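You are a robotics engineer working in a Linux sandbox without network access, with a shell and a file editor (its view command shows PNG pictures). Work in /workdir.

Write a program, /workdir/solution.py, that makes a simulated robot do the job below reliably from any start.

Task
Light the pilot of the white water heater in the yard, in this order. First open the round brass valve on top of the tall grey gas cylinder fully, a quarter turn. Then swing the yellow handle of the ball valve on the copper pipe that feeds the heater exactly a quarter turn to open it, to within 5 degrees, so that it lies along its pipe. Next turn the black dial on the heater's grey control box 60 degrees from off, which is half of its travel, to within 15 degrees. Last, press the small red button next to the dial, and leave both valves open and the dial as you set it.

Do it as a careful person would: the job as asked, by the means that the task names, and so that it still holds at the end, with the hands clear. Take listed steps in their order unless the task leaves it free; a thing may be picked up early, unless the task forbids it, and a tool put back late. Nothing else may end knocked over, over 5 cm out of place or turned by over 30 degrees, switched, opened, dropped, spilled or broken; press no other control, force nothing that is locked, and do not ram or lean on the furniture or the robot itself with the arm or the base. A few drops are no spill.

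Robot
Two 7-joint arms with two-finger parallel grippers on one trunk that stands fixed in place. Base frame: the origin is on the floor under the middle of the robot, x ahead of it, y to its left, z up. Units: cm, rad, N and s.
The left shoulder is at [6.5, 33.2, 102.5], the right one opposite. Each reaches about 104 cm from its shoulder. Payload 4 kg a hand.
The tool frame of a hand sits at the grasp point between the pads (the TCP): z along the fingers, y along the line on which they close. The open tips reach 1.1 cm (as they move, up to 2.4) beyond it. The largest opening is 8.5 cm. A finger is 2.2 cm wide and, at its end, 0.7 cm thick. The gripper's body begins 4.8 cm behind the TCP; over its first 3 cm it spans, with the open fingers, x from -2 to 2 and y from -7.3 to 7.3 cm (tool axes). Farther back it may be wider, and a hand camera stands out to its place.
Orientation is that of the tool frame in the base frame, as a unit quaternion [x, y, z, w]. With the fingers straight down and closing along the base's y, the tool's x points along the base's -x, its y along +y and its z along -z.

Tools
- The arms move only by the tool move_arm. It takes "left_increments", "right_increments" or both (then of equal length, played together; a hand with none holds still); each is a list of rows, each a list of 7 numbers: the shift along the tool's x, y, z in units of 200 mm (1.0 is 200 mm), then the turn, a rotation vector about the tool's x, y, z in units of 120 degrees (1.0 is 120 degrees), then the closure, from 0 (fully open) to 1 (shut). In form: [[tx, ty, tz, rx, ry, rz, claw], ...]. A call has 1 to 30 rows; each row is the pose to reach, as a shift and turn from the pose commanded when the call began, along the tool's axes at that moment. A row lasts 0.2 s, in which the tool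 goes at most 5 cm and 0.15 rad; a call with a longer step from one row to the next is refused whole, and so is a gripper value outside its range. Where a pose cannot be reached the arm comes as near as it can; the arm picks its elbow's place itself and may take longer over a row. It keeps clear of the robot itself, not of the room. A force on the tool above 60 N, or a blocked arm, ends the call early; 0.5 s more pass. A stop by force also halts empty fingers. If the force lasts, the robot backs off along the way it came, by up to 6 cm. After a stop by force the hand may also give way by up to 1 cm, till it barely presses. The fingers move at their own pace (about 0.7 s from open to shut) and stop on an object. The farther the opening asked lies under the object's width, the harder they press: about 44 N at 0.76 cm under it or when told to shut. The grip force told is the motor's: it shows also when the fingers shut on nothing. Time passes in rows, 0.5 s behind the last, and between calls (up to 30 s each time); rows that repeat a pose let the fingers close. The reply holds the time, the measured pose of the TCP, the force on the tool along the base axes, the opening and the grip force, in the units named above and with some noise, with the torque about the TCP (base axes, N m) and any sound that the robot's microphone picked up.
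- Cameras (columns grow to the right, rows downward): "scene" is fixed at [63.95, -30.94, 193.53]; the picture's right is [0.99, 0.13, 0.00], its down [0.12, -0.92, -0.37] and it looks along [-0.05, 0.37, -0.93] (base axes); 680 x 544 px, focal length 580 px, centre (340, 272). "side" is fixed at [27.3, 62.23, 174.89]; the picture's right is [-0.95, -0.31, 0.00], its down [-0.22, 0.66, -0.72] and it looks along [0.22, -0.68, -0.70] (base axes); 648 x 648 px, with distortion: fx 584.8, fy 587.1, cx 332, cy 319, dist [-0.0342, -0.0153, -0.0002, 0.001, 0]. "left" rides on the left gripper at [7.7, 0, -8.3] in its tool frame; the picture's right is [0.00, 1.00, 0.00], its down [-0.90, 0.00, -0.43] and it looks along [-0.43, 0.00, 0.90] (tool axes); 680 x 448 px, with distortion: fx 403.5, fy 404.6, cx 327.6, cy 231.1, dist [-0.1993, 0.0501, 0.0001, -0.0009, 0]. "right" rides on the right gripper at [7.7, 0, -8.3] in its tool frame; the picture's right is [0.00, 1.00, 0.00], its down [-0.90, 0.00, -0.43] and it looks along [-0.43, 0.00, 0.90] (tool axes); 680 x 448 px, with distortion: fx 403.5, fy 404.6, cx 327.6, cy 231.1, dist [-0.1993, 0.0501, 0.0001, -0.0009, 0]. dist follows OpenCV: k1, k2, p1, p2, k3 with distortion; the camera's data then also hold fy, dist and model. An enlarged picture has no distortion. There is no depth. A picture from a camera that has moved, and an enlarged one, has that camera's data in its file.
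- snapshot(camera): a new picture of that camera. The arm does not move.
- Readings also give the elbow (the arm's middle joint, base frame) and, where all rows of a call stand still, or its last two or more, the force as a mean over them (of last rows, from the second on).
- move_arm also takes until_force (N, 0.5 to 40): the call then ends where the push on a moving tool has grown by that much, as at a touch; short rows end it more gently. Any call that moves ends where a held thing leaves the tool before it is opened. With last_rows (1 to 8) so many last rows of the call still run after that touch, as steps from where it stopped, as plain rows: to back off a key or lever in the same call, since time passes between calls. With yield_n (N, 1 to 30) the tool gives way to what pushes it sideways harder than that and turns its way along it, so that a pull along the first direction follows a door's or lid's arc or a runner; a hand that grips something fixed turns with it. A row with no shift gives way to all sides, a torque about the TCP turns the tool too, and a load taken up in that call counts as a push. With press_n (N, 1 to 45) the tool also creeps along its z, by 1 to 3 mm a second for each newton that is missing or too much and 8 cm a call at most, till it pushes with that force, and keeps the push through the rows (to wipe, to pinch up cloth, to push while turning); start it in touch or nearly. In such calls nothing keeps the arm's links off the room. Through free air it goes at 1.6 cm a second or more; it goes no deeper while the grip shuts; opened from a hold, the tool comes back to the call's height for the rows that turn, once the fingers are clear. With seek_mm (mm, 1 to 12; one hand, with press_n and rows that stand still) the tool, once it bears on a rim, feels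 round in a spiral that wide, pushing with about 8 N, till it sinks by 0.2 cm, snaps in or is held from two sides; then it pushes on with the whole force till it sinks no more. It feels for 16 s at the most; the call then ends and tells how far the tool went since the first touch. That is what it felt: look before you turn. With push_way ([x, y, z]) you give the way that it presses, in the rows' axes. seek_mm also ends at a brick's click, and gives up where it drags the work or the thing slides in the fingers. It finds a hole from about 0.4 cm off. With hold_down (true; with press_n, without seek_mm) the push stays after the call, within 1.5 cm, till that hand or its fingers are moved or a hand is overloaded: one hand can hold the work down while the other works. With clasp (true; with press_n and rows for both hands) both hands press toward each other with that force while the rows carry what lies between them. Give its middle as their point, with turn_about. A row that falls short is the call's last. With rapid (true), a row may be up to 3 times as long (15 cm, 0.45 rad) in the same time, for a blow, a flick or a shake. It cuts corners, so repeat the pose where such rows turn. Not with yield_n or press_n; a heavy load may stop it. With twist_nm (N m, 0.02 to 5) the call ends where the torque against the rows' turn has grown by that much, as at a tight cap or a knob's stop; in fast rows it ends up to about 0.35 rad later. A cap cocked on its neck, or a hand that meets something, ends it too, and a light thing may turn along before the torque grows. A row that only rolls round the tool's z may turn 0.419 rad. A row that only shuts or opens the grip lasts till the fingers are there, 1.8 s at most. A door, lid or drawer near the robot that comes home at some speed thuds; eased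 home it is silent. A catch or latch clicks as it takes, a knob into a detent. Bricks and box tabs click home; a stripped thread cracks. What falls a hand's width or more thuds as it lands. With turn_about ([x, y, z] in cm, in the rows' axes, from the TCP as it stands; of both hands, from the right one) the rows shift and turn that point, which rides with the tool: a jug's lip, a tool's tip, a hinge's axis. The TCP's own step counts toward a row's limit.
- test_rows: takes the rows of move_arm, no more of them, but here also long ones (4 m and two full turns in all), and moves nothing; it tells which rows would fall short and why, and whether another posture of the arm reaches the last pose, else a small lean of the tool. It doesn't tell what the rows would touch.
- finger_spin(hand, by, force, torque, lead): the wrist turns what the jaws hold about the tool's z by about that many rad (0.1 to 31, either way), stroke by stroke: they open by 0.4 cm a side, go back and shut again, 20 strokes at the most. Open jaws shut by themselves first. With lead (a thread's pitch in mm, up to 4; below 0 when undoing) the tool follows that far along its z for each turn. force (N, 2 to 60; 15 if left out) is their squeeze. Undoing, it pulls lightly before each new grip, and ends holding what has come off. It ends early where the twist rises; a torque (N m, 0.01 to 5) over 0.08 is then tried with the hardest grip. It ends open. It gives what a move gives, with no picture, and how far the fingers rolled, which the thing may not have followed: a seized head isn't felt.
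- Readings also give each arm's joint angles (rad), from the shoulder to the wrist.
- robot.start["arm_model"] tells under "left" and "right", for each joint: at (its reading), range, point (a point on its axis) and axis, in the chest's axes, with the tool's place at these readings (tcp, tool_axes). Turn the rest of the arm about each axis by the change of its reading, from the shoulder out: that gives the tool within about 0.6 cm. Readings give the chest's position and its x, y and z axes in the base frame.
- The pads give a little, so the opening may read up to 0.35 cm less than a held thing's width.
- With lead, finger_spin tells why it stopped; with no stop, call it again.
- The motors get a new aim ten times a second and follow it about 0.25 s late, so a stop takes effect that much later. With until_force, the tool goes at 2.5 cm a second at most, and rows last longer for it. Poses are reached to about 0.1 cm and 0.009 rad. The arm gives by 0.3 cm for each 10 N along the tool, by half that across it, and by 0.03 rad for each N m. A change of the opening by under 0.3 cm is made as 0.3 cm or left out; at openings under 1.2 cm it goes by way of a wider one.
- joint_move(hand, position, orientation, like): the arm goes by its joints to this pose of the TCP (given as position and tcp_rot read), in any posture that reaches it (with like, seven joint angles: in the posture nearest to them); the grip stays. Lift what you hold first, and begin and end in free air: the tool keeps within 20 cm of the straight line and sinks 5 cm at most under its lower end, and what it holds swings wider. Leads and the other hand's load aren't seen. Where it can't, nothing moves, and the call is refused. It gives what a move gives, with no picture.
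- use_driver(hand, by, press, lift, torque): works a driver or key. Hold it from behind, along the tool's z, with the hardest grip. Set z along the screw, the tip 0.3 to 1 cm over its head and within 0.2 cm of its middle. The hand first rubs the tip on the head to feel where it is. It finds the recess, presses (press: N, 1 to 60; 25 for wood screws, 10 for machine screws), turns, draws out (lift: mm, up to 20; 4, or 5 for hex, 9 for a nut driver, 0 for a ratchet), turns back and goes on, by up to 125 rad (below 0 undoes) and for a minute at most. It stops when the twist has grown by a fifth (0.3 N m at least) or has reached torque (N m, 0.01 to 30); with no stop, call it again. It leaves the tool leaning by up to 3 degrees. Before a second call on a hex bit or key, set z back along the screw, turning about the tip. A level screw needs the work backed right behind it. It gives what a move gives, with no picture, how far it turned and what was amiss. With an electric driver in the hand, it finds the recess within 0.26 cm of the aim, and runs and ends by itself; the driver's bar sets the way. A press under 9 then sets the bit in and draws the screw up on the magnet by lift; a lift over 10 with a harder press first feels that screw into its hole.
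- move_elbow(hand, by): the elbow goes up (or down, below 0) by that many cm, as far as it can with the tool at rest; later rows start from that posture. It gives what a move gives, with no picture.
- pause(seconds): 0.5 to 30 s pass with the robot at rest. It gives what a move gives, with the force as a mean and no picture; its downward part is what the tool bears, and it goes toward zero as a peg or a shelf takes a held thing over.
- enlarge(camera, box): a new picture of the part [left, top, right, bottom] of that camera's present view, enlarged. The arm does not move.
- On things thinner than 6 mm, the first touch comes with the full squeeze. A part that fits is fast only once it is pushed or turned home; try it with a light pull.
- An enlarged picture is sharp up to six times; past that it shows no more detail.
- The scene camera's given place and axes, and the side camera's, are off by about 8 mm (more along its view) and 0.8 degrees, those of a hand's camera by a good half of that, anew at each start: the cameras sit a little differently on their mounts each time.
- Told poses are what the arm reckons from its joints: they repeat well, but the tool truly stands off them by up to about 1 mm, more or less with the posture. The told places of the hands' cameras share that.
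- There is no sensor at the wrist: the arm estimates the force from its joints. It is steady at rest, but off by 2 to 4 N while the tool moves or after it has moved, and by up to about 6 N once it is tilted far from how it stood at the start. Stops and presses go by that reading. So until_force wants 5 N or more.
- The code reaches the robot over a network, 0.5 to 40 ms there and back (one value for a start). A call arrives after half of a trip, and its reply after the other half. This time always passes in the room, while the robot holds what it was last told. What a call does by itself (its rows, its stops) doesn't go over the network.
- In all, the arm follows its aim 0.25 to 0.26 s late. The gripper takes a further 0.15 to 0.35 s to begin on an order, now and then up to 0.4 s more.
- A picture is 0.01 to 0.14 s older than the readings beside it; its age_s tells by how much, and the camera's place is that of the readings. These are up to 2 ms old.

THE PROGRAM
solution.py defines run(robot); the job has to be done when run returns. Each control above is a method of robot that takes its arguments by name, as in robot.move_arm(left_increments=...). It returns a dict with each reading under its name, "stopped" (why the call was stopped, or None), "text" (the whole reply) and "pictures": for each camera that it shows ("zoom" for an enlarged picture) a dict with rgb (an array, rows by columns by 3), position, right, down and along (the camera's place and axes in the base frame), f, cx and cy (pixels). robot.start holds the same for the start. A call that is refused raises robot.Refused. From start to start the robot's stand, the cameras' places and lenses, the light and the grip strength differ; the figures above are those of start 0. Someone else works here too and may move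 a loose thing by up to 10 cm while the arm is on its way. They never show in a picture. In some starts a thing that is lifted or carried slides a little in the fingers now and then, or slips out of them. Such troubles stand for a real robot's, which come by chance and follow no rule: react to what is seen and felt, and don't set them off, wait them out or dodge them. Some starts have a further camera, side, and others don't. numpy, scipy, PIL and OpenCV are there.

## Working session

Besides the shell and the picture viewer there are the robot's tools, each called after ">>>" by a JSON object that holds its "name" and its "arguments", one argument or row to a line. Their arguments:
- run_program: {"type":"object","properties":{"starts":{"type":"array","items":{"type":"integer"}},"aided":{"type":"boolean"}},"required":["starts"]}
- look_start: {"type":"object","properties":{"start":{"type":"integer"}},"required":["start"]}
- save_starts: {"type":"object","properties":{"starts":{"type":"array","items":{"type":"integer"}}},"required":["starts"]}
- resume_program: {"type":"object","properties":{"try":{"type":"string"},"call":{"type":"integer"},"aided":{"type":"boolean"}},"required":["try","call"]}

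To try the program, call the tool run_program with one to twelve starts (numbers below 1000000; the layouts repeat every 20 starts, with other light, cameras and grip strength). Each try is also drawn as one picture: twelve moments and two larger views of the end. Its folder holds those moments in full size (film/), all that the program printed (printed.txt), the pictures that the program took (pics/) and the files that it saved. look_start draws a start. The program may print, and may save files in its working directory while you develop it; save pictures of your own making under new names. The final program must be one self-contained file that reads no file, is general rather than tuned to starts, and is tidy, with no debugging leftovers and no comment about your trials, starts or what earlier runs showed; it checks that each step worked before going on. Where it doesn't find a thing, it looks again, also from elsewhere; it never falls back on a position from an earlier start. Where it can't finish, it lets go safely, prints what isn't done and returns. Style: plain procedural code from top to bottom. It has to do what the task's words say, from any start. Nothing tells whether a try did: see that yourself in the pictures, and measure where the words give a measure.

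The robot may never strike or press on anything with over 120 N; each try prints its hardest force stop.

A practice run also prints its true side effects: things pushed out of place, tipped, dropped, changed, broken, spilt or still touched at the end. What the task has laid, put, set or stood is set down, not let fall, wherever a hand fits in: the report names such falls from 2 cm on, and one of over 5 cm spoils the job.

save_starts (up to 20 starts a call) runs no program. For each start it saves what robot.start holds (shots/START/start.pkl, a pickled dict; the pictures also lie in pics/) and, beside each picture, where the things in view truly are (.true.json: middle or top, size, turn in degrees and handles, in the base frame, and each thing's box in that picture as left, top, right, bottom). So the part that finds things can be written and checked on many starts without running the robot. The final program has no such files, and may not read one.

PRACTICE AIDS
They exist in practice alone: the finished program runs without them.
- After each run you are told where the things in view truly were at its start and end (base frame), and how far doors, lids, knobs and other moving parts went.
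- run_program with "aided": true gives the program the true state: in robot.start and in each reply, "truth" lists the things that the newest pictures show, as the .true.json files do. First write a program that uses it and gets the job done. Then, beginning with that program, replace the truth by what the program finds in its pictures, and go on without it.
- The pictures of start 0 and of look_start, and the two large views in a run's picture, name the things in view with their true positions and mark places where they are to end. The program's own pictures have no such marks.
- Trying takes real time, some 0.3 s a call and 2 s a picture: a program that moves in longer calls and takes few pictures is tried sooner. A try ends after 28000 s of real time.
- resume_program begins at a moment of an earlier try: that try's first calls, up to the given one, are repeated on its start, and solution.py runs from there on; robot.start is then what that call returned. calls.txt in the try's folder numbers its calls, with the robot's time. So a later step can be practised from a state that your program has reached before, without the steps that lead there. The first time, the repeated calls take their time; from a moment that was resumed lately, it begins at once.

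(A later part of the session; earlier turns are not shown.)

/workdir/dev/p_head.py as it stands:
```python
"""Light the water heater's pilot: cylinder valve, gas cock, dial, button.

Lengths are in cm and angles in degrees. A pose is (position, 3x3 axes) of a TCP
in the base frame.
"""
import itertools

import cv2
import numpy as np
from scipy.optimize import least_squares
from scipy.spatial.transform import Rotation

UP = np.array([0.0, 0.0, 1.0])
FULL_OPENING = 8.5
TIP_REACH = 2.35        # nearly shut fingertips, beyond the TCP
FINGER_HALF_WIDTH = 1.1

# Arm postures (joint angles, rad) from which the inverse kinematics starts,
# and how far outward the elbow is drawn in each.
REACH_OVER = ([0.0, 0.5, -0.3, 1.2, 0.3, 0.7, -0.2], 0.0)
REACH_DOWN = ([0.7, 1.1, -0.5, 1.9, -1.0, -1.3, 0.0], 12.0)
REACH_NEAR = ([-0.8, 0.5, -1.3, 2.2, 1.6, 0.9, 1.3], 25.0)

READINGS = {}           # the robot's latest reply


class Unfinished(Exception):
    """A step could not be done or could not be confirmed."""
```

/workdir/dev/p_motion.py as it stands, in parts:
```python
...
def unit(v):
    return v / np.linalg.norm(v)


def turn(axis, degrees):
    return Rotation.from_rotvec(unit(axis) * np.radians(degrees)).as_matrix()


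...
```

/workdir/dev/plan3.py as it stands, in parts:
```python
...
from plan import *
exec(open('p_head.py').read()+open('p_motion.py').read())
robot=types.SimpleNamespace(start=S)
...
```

View /tmp/m.png

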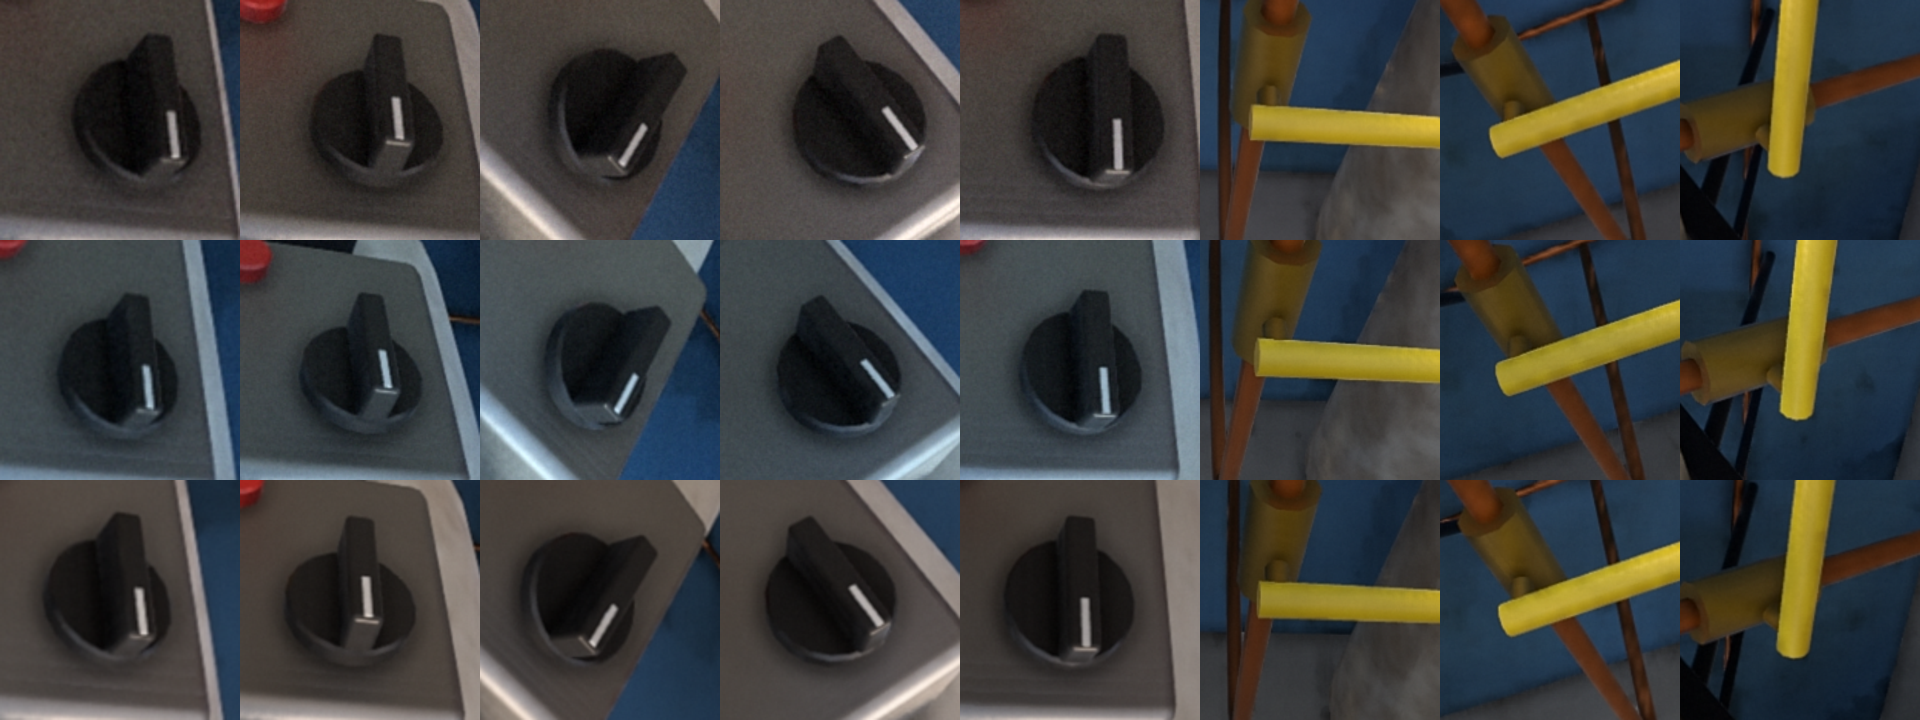

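```bash
cd /workdir/dev; cat > p_vision.py <<'E'
# ---------------------------------------------------------------- pictures

def colour_gains(rgb):
    """Channel gains that make the picture's greys grey."""
    pixels = rgb[::4, ::4].reshape(-1, 3) + 1.0
    pixels = pixels[(pixels.max(1) > 50) & (pixels.max(1) < 245)]
    gains = np.ones(3)
    for limit in (0.35, 0.25, 0.15, 0.12):
        tinted = pixels * gains
        grey = pixels[np.ptp(tinted, axis=1) < limit * tinted.max(1)]
        if len(grey) > 100:
            gains = 1 / np.median(grey / grey.mean(1, keepdims=True), axis=0)
    return gains


def develop(robot, camera, picture):
    """A view: the picture's camera data with its balanced hue, saturation and value."""
    gains = colour_gains(robot.start["pictures"][camera]["rgb"])
    rgb = cv2.GaussianBlur((picture["rgb"] * gains / 255).astype(np.float32), (0, 0), 0.7)
    hue, saturation, value = cv2.split(cv2.cvtColor(rgb, cv2.COLOR_RGB2HSV))
    lens = [[picture["f"], 0, picture["cx"]],
            [0, picture.get("fy", picture["f"]), picture["cy"]], [0, 0, 1]]
    return {"hue": (hue + 60) % 360 - 60, "saturation": saturation, "value": value,
            "position": np.array(picture["position"], float),
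            "axes": np.column_stack([picture["right"], picture["down"], picture["along"]]),
            "f": picture["f"], "lens": np.array(lens, float),
            "dist": np.array(picture.get("dist", np.zeros(5)), float), "blobs": {}}


def take_view(robot, camera):
    return develop(robot, camera, robot.snapshot(camera=camera)["pictures"][camera])


def project(view, points, mount=NO_MOUNT_ERROR):
    """Undistorted picture coordinates, at unit focal length.

    mount is the camera's error on its mount: a shift and a rotation vector.
    """
    local = (np.atleast_2d(points) - view["position"]) @ view["axes"] - mount[:3]
    local = local - np.cross(mount[3:], local)
    return local[:, :2] / np.maximum(local[:, 2:], 1.0)


def sample(view, image, points, mount):
    """An image's values where points of the room appear in it; NaN outside it."""
    flat = project(view, points, mount)
    pixels = cv2.projectPoints(np.c_[flat, np.ones(len(flat))], np.zeros(3), np.zeros(3),
                               view["lens"], view["dist"])[0][:, 0]
    inside = np.all((pixels >= 0) & (pixels < image.shape[::-1]) & (np.abs(flat) < 1.2), axis=1)
    values = np.full(len(flat), np.nan)
    values[inside] = image[pixels[inside, 1].astype(int), pixels[inside, 0].astype(int)]
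    return values


def disc(radius):
    return cv2.getStructuringElement(cv2.MORPH_ELLIPSE, (2 * int(radius) + 1,) * 2)


def regions(mask, least=6):
    """Each connected part of a mask that the picture's edge does not cut, with its window."""
    count, labels, boxes, _ = cv2.connectedComponentsWithStats(mask.astype(np.uint8))
    for k in range(1, count):
        x, y, w, h, area = boxes[k]
        if area >= least and x > 0 and y > 0 and x + w < mask.shape[1] and y + h < mask.shape[0]:
            window = np.s_[max(y - 8, 0):y + h + 8, max(x - 8, 0):x + w + 8]
            yield labels[window] == k, window


def colour_mask(view, colour):
    low, high, saturation, value = COLOURS[colour]
    return ((view["hue"] > low) & (view["hue"] < high)
            & (view["saturation"] > saturation) & (view["value"] > value))


def thing_masks(view, thing):
    """The patches of a view that have the thing's look, whatever their size."""
    value = view["value"]
    if thing == "pointer":
        ridge = cv2.morphologyEx(value, cv2.MORPH_TOPHAT, disc(7))
        for part, window in regions((ridge > 0.4 * value) & (ridge > 0.12)
                                    & (view["saturation"] < 0.25)):
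            grown = part.astype(np.uint8)
            rim = cv2.dilate(grown, disc(5)) > cv2.dilate(grown, disc(2))
            peak = np.percentile(value[window][part], 90)
            if rim.any() and np.percentile(value[window][rim], 70) < 0.45 * peak:
                yield part & (value[window] > 0.68 * peak), window
        return
    chroma = view["saturation"] * value
    for part, window in regions(colour_mask(view, thing)):
        if thing == "wheel":    # without the thin brass pipe beside it
            part = cv2.morphologyEx(part.astype(np.uint8), cv2.MORPH_CLOSE, disc(2))
            radius = cv2.distanceTransform(part, cv2.DIST_L2, 5).max()
            core = cv2.morphologyEx(part, cv2.MORPH_OPEN, disc(0.6 * radius))
            yield (part & cv2.dilate(core, disc(0.1 * radius))) > 0, window
        else:                   # without dimmer neighbours and reflections
            part = part & (chroma[window] > 0.52 * np.percentile(chroma[window][part], 92))
            if thing != "handle" or np.median(view["hue"][window][part]) > 47:
                yield part, window


def blobs(view, thing):
    """Candidates for a thing: middle, sight line, size and outline, at unit focal length."""
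    if thing not in view["blobs"]:
        view["blobs"][thing] = []
        for part, window in thing_masks(view, thing):
            contours = cv2.findContours(part.astype(np.uint8), cv2.RETR_EXTERNAL,
                                        cv2.CHAIN_APPROX_NONE)[0]
            if not contours:
                continue
            edge = max(contours, key=len) + np.float32([window[1].start, window[0].start]) + 0.5
            edge = cv2.undistortPoints(edge, view["lens"], view["dist"])[:, 0].astype(np.float32)
            middle, sides, _ = cv2.minAreaRect(edge * view["f"])
            middle = np.array(middle) / view["f"]
            view["blobs"][thing].append({
                "middle": middle, "ray": unit(view["axes"] @ np.r_[middle, 1.0]),
                "size": (np.sort(sides) + 1) / view["f"],
                "outline": (edge @ COMPASS).max(0) + 0.5 / view["f"]})
    return view["blobs"][thing]


def blob_at(view, thing, point):
    """The view's candidate that fits the thing at this point in place and size, or None."""
    depth = (point - view["position"]) @ view["axes"][:, 2]
    least, most = SIZES[thing]
    best, miss = None, 1.5 + 0.025 * depth
    for blob in blobs(view, thing):
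        size = blob["size"] * depth
        off = np.linalg.norm(np.cross(point - view["position"], blob["ray"]))
        if off < miss and np.all(size > least) and np.all(size < most):
            best, miss = blob, off
    return best


def triangulate(sightings):
    """The point nearest to the sight lines of (view, blob) pairs; nearer views count more."""
    total, pull = np.zeros((3, 3)), np.zeros(3)
    point = None
    for _ in range(2):
        for view, blob in sightings:
            far = 100.0 if point is None else np.linalg.norm(point - view["position"])
            across = (np.eye(3) - np.outer(blob["ray"], blob["ray"])) / (25 + far) ** 2
            total, pull = total + across, pull + across @ view["position"]
        point = np.linalg.lstsq(total, pull, rcond=None)[0]
    return point


def sightings_of(views, thing, point):
    pairs = [(view, blob_at(view, thing, point)) for view in views]
    return [(view, blob) for view, blob in pairs if blob]


def spot(views, thing, near, within):
    """The place, within a distance of a point, where most views agree on the thing."""
    best, score = None, 0.0
    for one, other in itertools.combinations(views, 2):
        for a, b in itertools.product(blobs(one, thing), blobs(other, thing)):
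            if a["ray"] @ b["ray"] > np.cos(np.radians(12)):
                continue
            point = triangulate([(one, a), (other, b)])
            if (np.linalg.norm(point - near) > within or blob_at(one, thing, point) is not a
                    or blob_at(other, thing, point) is not b):
                continue
            seen = sightings_of(views, thing, point)
            point = triangulate(seen)
            miss = np.mean([np.linalg.norm(np.cross(point - view["position"], blob["ray"]))
                            for view, blob in seen])
            if len(seen) - 0.3 * miss > score:
                best, score = point, len(seen) - 0.3 * miss
    return best


# --------------------------------------------------------------- measuring

def cylinder(centre, axis, radius, length):
    """Points on the two rims of a cylinder."""
    u = unit(np.cross(axis, [0.36, 0.48, 0.8] if abs(axis[2]) < 0.5 else [1.0, 0.0, 0.0]))
    rim = radius * COMPASS.T @ np.array([u, np.cross(axis, u)])
    return np.r_[rim - axis * length / 2, rim + axis * length / 2] + centre


def fit_shapes(shapes, guess, spread, sightings, mount):
    """Fit shapes to their outlines in a hand camera's views, and that camera's mount with them.

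    shapes(parameters) gives the corner points of each part; sightings lists the (view, blob)
    pairs of each part. Gives the parameters, the mount and the worst part's misfit in pixels.
    """
    guess, spread = np.r_[guess, mount], np.r_[spread, MOUNT_SPREAD]

    def gaps(x):
        return [np.concatenate([((project(view, points, x[-6:]) @ COMPASS).max(0)
                                 - blob["outline"]) * view["f"] for view, blob in seen])
                for points, seen in zip(shapes(x[:-6]), sightings)]

    def misfit(x, scale):
        gap = np.concatenate(gaps(x))
        return np.r_[0.3 * gap / (1 + (gap / scale) ** 2) ** 0.25, (x - guess) / spread]

    x = guess
    for scale in (10.0, 2.0):
        x = least_squares(misfit, x, x_scale=spread, args=(scale,), max_nfev=40).x
    return x[:-6], x[-6:], max(np.median(np.abs(gap)) for gap in gaps(x))


def measure_wheel(views, rough, mount):
    seen = sightings_of(views, "wheel", rough)
    if len(seen) < 3:
        return None
    x, mount, misfit = fit_shapes(lambda x: [cylinder(x[:3], UP, x[3], x[4])],
                                  np.r_[rough, 3.0, 1.5], [3, 3, 3, 0.5, 0.5], [seen], mount)
    if misfit > 3.0:
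        return None
    return {"centre": x[:3], "width": 2 * x[3], "mount": mount, "x": x, "misfit": misfit}


def measure_rod(views, rough, mount, least):
    """The yellow handle as a rod: middle, direction, radius and length."""
    seen = sightings_of(views, "handle", rough)
    if len(seen) < least:
        return None
    planes = []     # each view holds the rod in a plane through the camera
    for view, blob in seen:
        widths = blob["outline"] + np.roll(blob["outline"], len(COMPASS.T) // 2)
        along = view["axes"] @ np.r_[COMPASS[:, widths.argmax()], 0.0]
        planes.append(unit(np.cross(blob["ray"], along)))
    way = np.linalg.svd(planes)[2][2]
    x, mount, misfit = fit_shapes(lambda x: [cylinder(x[:3], unit(x[3:6]), x[6], x[7])],
                                  np.r_[rough, way, 0.7, 9.0], [3, 3, 3, 1, 1, 1, 0.3, 2],
                                  [seen], mount)
    if misfit > 2.5:
        return None
    return {"middle": x[:3], "way": unit(x[3:6]), "radius": x[6], "length": x[7], "mount": mount, "misfit": misfit}


def measure_handle(views, rough, mount):
    """The shut handle with its pivot, which lies before the upright copper pipe."""
    rod = measure_rod(views, rough, mount, 3)
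    if rod is None or abs(rod["way"][2]) > 0.9:
        return None
    inward = unit(np.cross(rod["way"], UP))
    inward *= np.sign(inward @ rod["middle"])
    heights = np.r_[-12:-4, 5:13][:, None] * UP
    coppers = [colour_mask(view, "copper") for view in views]
    places, cover = [], []
    for along, behind in itertools.product(np.arange(-0.6, 0.61, 0.03) * rod["length"],
                                           np.arange(1.5, 6.0, 0.3)):
        pipe = rod["middle"] + along * rod["way"] + behind * inward + heights
        hits = [sample(view, copper, pipe, rod["mount"]) for view, copper in zip(views, coppers)]
        places.append((along, behind))
        cover.append(np.nansum(hits) / np.size(hits))
    cover = np.array(cover)
    along, behind = np.mean(np.array(places)[cover >= 0.95 * cover.max()], axis=0)
    if cover.max() < 0.4 or abs(along) < 0.2 * rod["length"]:
        return None
    return {**rod, "inward": inward, "pivot": rod["middle"] + along * rod["way"],
            "way": -np.sign(along) * rod["way"], "reach": abs(along) + rod["length"] / 2, "cover":cover.max(),"behind":behind}


def measure_panel(views, rough, mount, inward, least=3):
    """The red button's face and the dial's face and setting, from the button and the pointer."""
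    mark = spot(views, "pointer", rough, 12.0)
    if mark is None:
        return None
    seen = [sightings_of(views, "button", rough), sightings_of(views, "pointer", mark)]
    if min(map(len, seen)) < least:
        return None

    def shapes(x):
        way = turn(inward, x[8]) @ UP
        sides = np.array([way * x[9], np.cross(inward, way) * x[10]]) / 2
        return [cylinder(x[:3] + inward * x[4] / 2, inward, x[3], x[4]),
                x[5:8] + np.array([[1, 1], [1, -1], [-1, 1], [-1, -1]]) @ sides]

    fits = [fit_shapes(shapes, np.r_[rough, 0.9, 0.8, mark, angle, 1.5, 0.25],
                       [3, 3, 3, 0.3, 0.3, 3, 3, 3, 90, 0.4, 0.1], seen, mount)
            for angle in (0.0, 60.0, 120.0)]
    x, mount, misfit = min(fits, key=lambda fit: fit[2])
    if misfit > 2.0:
        return None
    way = turn(inward, x[8]) @ UP
    beyond = np.linspace(1.2, 2.6, 8)[:, None] * way
    ahead, behind = (np.nanmean([sample(view, view["value"], x[5:8] + side * beyond, mount)
                                 for view, _ in seen[1]]) for side in (1, -1))
    way *= np.sign(ahead - behind)     # the black ridge goes on behind the pointer
    return {"button": x[:3], "dial": x[5:8] - POINTER_RADIUS * way, "pointer": way, "mount": mount, "x": x, "misfit": misfit, "dark":(ahead,behind),"n":list(map(len,seen))}


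E
python3 - <<'E'
s=open('p_head.py').read()
s=s.replace('''READINGS = {} ''','''# Hue from, hue to, least saturation and least value.
COLOURS = {"wheel": (34, 56, 0.33, 0.10), "handle": (42, 64, 0.42, 0.15),
           "button": (-18, 11, 0.42, 0.15), "copper": (8, 33, 0.45, 0.08),
           "flame": (170, 225, 0.10, 0.75)}
# Least and greatest (width, length) that each thing shows from any side.
SIZES = {"wheel": ((3.0, 5.0), (7.8, 8.5)), "handle": ((0.9, 4.0), (2.6, 12.0)),
         "button": ((0.6, 1.2), (2.8, 3.0)), "pointer": ((0.08, 0.7), (0.7, 2.2))}
POINTER_RADIUS = 1.15   # from the dial's axis to the middle of its white mark

COMPASS = np.array([f(np.arange(48) * np.pi / 24) for f in (np.cos, np.sin)])
NO_MOUNT_ERROR = np.zeros(6)
MOUNT_SPREAD = [0.3, 0.3, 0.5, 0.006, 0.006, 0.006]

READINGS = {} ''')
open('p_head.py','w').write(s)
E
cat > tv.py <<'E'
import pickle,glob,types,time,sys
exec(open('p_head.py').read()+open('p_motion.py').read()+open('p_vision.py').read())
np.set_printoptions(precision=2,suppress=True,linewidth=200)
for f in sorted(glob.glob('../runs/008*/data.pkl')):
    d=pickle.load(open(f,'rb')); robot=types.SimpleNamespace(start={'pictures':d['start']}); t=time.time()
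    sv=[develop(robot,c,p) for c,p in d['start'].items()]
    V={k:[develop(robot,'left' if k=='panel' else 'right',p) for p in ps] for k,ps in d['pics'].items()}
    ch=np.array([0,0,102.])
    w=spot(sv+V['wheel'][:1],'wheel',ch,130); h=spot(sv+V['lever'][:1],'handle',ch,130); b=spot(sv+V['panel'][:1],'button',ch,130)
    print(f[8:20],'coarse',w-d['W'],h-d['C'],b-d['B'])
    W=measure_wheel(V['wheel'],w,NO_MOUNT_ERROR); print('  W',W['centre']-d['W'],W['x'][3:],'%.2f'%W['misfit'],W['mount']*[1,1,1,57,57,57])
    H=measure_handle(V['lever'],h,W['mount']); print('  H',H['middle']-d['C'],H['pivot']-d['C']-[-.1,3.5,0],H['way']*57,np.array([H[k] for k in ('radius','length','reach','misfit','cover','behind')]),H['mount']*[1,1,1,57,57,57])
    P=measure_panel(V['panel'],b,NO_MOUNT_ERROR,H['inward']); print('  P',P['button']-d['B'],P['dial']-d['D'],P['pointer']*57,P['x'][[3,4,9,10]],'%.2f'%P['misfit'],np.array(P['dark']),P['n'],'%.1fs'%(time.time()-t))
E
python3 tv.py
```

```text
008_start0/d coarse [-0.67  0.72  1.  ] [-0.28 -0.22  0.65] [ 0.38 -0.18  0.18]
  W [ 0.1   0.33 -0.03] [3.15 1.16] 1.21 [ 0.58 -0.26  0.08  0.17  0.42  0.16]
  H [-0.14 -0.16  0.25] [-0.02  0.05  0.23] [ -0.29 -57.     0.24] [0.65 9.28 8.35 0.31 0.89 2.6 ] [ 0.58 -0.29  0.27  0.11  0.23  0.07]
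  P [0.   0.22 0.12] [-0.99  0.12  0.22] [-0.01 -1.79 56.97] [1.02 0.69 1.46 0.22] 0.42 [0.29 0.12] [5, 5] 1.1s
008_start1/d coarse [-0.13  0.45 -0.06] [-0.08 -0.15 -0.25] [ 0.82  0.57 -0.77]
  W [-0.03  0.03 -0.  ] [3.07 1.19] 1.13 [ 0.57  0.01 -0.19  0.24  0.14  0.03]
  H [-0.17 -0.36  0.08] [-0.03 -0.02  0.05] [ -0.59 -56.99   0.52] [0.65 9.26 8.46 0.22 0.89 2.58] [ 0.51 -0.02 -0.2   0.18  0.2   0.07]
  P [ 0.13 -0.03 -0.1 ] [-0.95 -0.07  0.31] [-0.03 -3.22 56.91] [1.06 0.65 1.53 0.23] 0.52 [0.31 0.11] [5, 5] 1.3s
008_start2/d coarse [ 0.19  0.07 -0.02] [-0.29 -0.12  0.67] [0.27 0.21 0.51]
  W [-0.19  0.13  0.08] [3.16 1.16] 1.29 [ 0.06  0.08  0.4  -0.16 -0.05  0.02]
  H [-0.13 -0.26  0.01] [-0.01  0.16 -0.01] [ -0.26 -57.     0.34] [0.67 9.42 8.63 0.24 0.83 2.93] [ 0.05 -0.06  0.81 -0.29 -0.17 -0.03]
  P [ 0.06  0.   -0.05] [-0.84 -0.07 -0.  ] [-0.   -0.73 57.  ] [1.01 0.7  1.44 0.22] 0.54 [0.29 0.12] [5, 5] 1.1s
008_start4/d coarse [0.07 0.2  0.24] [-0.22 -0.53  0.43] [ 0.39 -0.31 -0.25]
  W [0.02 0.04 0.02] [3.16 1.19] 1.18 [0.05 0.06 0.06 0.1  0.08 0.08]
  H [-0.06 -0.35  0.09] [ 0.06 -0.09  0.07] [ -0.32 -57.     0.43] [0.66 9.4  8.46 0.19 0.92 2.6 ] [ 0.02 -0.02  0.25  0.05  0.08  0.1 ]
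  P [ 0.03  0.05 -0.02] [-0.87  0.09  0.21] [-0.01 -1.07 56.99] [1.04 0.7  1.49 0.22] 0.34 [0.26 0.12] [5, 5] 1.1s
008_start7/d coarse [ 0.05 -0.37 -0.41] [-0.38 -1.03  0.33] [ 0.2  -0.87 -0.18]
  W [-0.02 -0.08 -0.03] [3.15 1.19] 1.07 [ 0.16  0.09  0.12  0.04 -0.27 -0.1 ]
  H [-0.09 -0.46  0.08] [ 0.05 -0.09  0.06] [ -0.62 -57.     0.31] [0.67 9.36 8.55 0.25 0.89 2.67] [ 0.18  0.08  0.23  0.03 -0.4  -0.17]
  P [ 0.06 -0.06 -0.04] [-0.89 -0.06  0.22] [ 0.    0.04 57.  ] [1.04 0.71 1.46 0.22] 0.37 [0.3  0.14] [5, 5] 1.3s
008_start9/d coarse [ 0.03  0.12 -1.08] [-0.1  -0.29 -0.45] [ 0.15  0.14 -0.18]
  W [-0.18  0.01 -0.07] [3.07 1.19] 1.20 [ 0.03  0.02 -0.21  0.33  0.05  0.08]
  H [-0.21 -0.28  0.04] [-0.09  0.09  0.02] [ -0.28 -57.     0.37] [0.65 9.29 8.51 0.27 0.86 2.81] [-0.03 -0.04 -0.12  0.29  0.02  0.07]
  P [-0.11  0.02  0.01] [-1.04 -0.02  0.15] [-0.01 -1.2  56.99] [1.02 0.71 1.49 0.24] 0.42 [0.3  0.12] [5, 5] 1.2s
```

```bash
cd /workdir; ls; ls dev; cat dev/p_head.py; cat dev/p_motion.py
```

```text
dev
pics
runs
shots
solution.py
start0
a1.py
a2.py
col.py
cov.py
dbg.py
e1.py
e2.py
e3.py
kin.py
lib0.py
lib1.py
mont.py
p_head.py
p_motion.py
p_vision.py
plan.py
plan2.py
plan3.py
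tv.py
viz.py
"""Light the water heater's pilot: cylinder valve, gas cock, dial, button.

Lengths are in cm and angles in degrees. A pose is (position, 3x3 axes) of a TCP
in the base frame.
"""
import itertools

import cv2
import numpy as np
from scipy.optimize import least_squares
from scipy.spatial.transform import Rotation

UP = np.array([0.0, 0.0, 1.0])
FULL_OPENING = 8.5
TIP_REACH = 2.35        # nearly shut fingertips, beyond the TCP
FINGER_HALF_WIDTH = 1.1

# Arm postures (joint angles, rad) from which the inverse kinematics starts,
# and how far outward the elbow is drawn in each.
REACH_OVER = ([0.0, 0.5, -0.3, 1.2, 0.3, 0.7, -0.2], 0.0)
REACH_DOWN = ([0.7, 1.1, -0.5, 1.9, -1.0, -1.3, 0.0], 12.0)
REACH_NEAR = ([-0.8, 0.5, -1.3, 2.2, 1.6, 0.9, 1.3], 25.0)

# Hue from, hue to, least saturation and least value.
COLOURS = {"wheel": (34, 56, 0.33, 0.10), "handle": (42, 64, 0.42, 0.15),
           "button": (-18, 11, 0.42, 0.15), "copper": (8, 33, 0.45, 0.08),
           "flame": (170, 225, 0.10, 0.75)}
# Least and greatest (width, length) that each thing shows from any side.
SIZES = {"wheel": ((3.0, 5.0), (7.8, 8.5)), "handle": ((0.9, 4.0), (2.6, 12.0)),
         "button": ((0.6, 1.2), (2.8, 3.0)), "pointer": ((0.08, 0.7), (0.7, 2.2))}
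POINTER_RADIUS = 1.15   # from the dial's axis to the middle of its white mark

COMPASS = np.array([f(np.arange(48) * np.pi / 24) for f in (np.cos, np.sin)])
NO_MOUNT_ERROR = np.zeros(6)
MOUNT_SPREAD = [0.3, 0.3, 0.5, 0.006, 0.006, 0.006]

READINGS = {}           # the robot's latest reply


class Unfinished(Exception):
    """A step could not be done or could not be confirmed."""


# ---------------------------------------------------------------- geometry

def unit(v):
    return v / np.linalg.norm(v)


def turn(axis, degrees):
    return Rotation.from_rotvec(unit(axis) * np.radians(degrees)).as_matrix()


def angle_about(axis, start, end):
    """Signed angle from one direction to another, seen along an axis."""
    start, end = np.cross(axis, start), np.cross(axis, end)
    return np.degrees(np.arctan2(np.cross(start, end) @ axis, start @ end))


def tool_axes(heading, pitch, yaw=0.0, roll=0.0):
    """Fingers along a level heading, pitched down; roll 0 has the camera underneath."""
    left = np.cross(UP, heading)
    level = np.column_stack([-UP, left, heading])
    return turn(UP, yaw) @ turn(left, pitch) @ level @ turn(UP, roll)


def backed(pose, distance):
    return pose[0] - distance * pose[1][:, 2], pose[1]


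# ------------------------------------------------------------------ motion

def keep(reply):
    READINGS.update(reply)
    return reply


def pose_of(hand):
    return (np.array(READINGS[hand + "_position"], float),
            Rotation.from_quat(READINGS[hand + "_tcp_rot"]).as_matrix())


def is_at(hand, pose, within=0.6):
    position, axes = pose_of(hand)
    twist = Rotation.from_matrix(axes.T @ pose[1]).magnitude()
    return np.linalg.norm(position - pose[0]) < within and twist < 0.06


def arm_points(model, joints):
    """TCP, tool axes and the point of each joint, relative to the chest."""
    axes, shift, points = np.eye(3), np.zeros(3), []
    for axis, point, at, angle in zip(model["axis"], model["point"], model["at"], joints):
        points.append(axes @ point + shift)
        step = turn(np.array(axis), np.degrees(angle - at))
        shift = shift + axes @ (point - step @ point)
        axes = axes @ step
    return axes @ model["tcp"] + shift, axes @ np.transpose(model["tool_axes"]), points


def joints_for(robot, hand, pose, posture):
    """Joint angles for a pose, with the elbow high, clear of the trunk and the heater."""
    model = robot.start["arm_model"][hand]
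    chest = np.array(robot.start["chest position"])
    chest_axes = np.array(robot.start["chest axes"])
    seed, outward = posture
    elbow = [25.0, outward if hand == "left" else -outward, 45.0]

    def misfit(joints):
        tcp, axes, points = arm_points(model, joints)
        twist = Rotation.from_matrix(axes.T @ chest_axes @ pose[1]).as_rotvec()
        return np.r_[tcp - chest_axes @ (pose[0] - chest), 30 * twist,
                     0.01 * (points[3] - points[1] - elbow), 0.03 * (joints - seed)]

    low, high = np.transpose(model["range"])
    fit = least_squares(misfit, seed, bounds=(low + 0.03, high - 0.03), xtol=1e-4, ftol=1e-5)
    return fit.x if np.linalg.norm(fit.fun[:6]) < 0.3 else None


def travel(robot, hand, pose, posture):
    """Go to a pose through free air, by the joints. Tells whether the hand got there."""
    joints = joints_for(robot, hand, pose, posture)
    if joints is None:
        return False
    try:
        keep(robot.joint_move(hand=hand, position=pose[0].tolist(), like=joints.tolist(),
                              orientation=Rotation.from_matrix(pose[1]).as_quat().tolist()))
    except robot.Refused as why:
        print("REFUSED", why)
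        return False
    return is_at(hand, pose)


def play(robot, hand, poses, opening, origin=None, **guards):
    """Run through poses, one a row. origin is the pose commanded now, if not the one read."""
    position, axes = origin or pose_of(hand)
    closure = float(np.clip(1 - opening / FULL_OPENING, 0, 1))
    rows = [(axes.T @ (p - position) / 20).tolist()
            + (Rotation.from_matrix(axes.T @ a).as_rotvec(degrees=True) / 120).tolist()
            + [closure] for p, a in poses]
    return keep(robot.move_arm(**{hand + "_increments": rows}, **guards))


def move(robot, hand, pose, opening, step=2.0, **guards):
    """Go straight to a nearby pose, by so many cm a row."""
    position, axes = pose_of(hand)
    twist = Rotation.from_matrix(axes.T @ pose[1]).as_rotvec()
    count = max(np.linalg.norm(pose[0] - position) / step, np.linalg.norm(twist) / 0.1)
    count = int(min(count + 1, 30))
    poses = [(position + share * (pose[0] - position),
              axes @ Rotation.from_rotvec(share * twist).as_matrix())
             for share in np.arange(1, count + 1) / count]
    return play(robot, hand, poses, opening, **guards)


def set_opening(robot, hand, opening):
    """Open or shut the fingers where they are; gives the opening that they reach."""
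    return play(robot, hand, [pose_of(hand)] * 4, opening)[hand + "_opening"]


def reach_in(robot, hand, pose, opening):
    """Bring the open fingers round a thing, stopping if they meet it on the way."""
    reply = move(robot, hand, pose, opening, step=0.5, until_force=10)
    if not reply["stopped"] and not is_at(hand, pose, 0.12):
        reply = move(robot, hand, pose, opening, until_force=10)
    return not reply["stopped"] and is_at(hand, pose)


def take_hold(robot, hand, least, most):
    """Shut the fingers on a fixed thing of such a width, and centre the hand on it.

    Gives the sideways shift that this took, or None if the thing is not between them.
    """
    before, axes = pose_of(hand)
    if not least < set_opening(robot, hand, 0) < most:
        return None
    shift = axes[:, 1] * ((pose_of(hand)[0] - before) @ axes[:, 1])
    play(robot, hand, [(before + shift, axes)] * 2, 0, origin=(before, axes))
    return shift


def twist_held(robot, hand, centre, axis, degrees, torque):
    """Turn the shut hand about an axis, up to a torque. Gives the angle and the stop."""
    position, axes = pose_of(hand)
    count = int(min(abs(degrees) / 1.5 + 1, 30))
    steps = [turn(axis, degrees * k / count) for k in range(1, count + 1)]
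    poses = [(centre + step @ (position - centre), step @ axes) for step in steps]
    reply = play(robot, hand, poses, 0, twist_nm=torque)
    return angle_about(axis, axes[:, 1], pose_of(hand)[1][:, 1]), reply["stopped"]


def withdraw(robot, hand, opening, distance):
    """Let go, then draw the hand back along its fingers."""
    set_opening(robot, hand, opening)
    move(robot, hand, backed(pose_of(hand), distance), opening)
```

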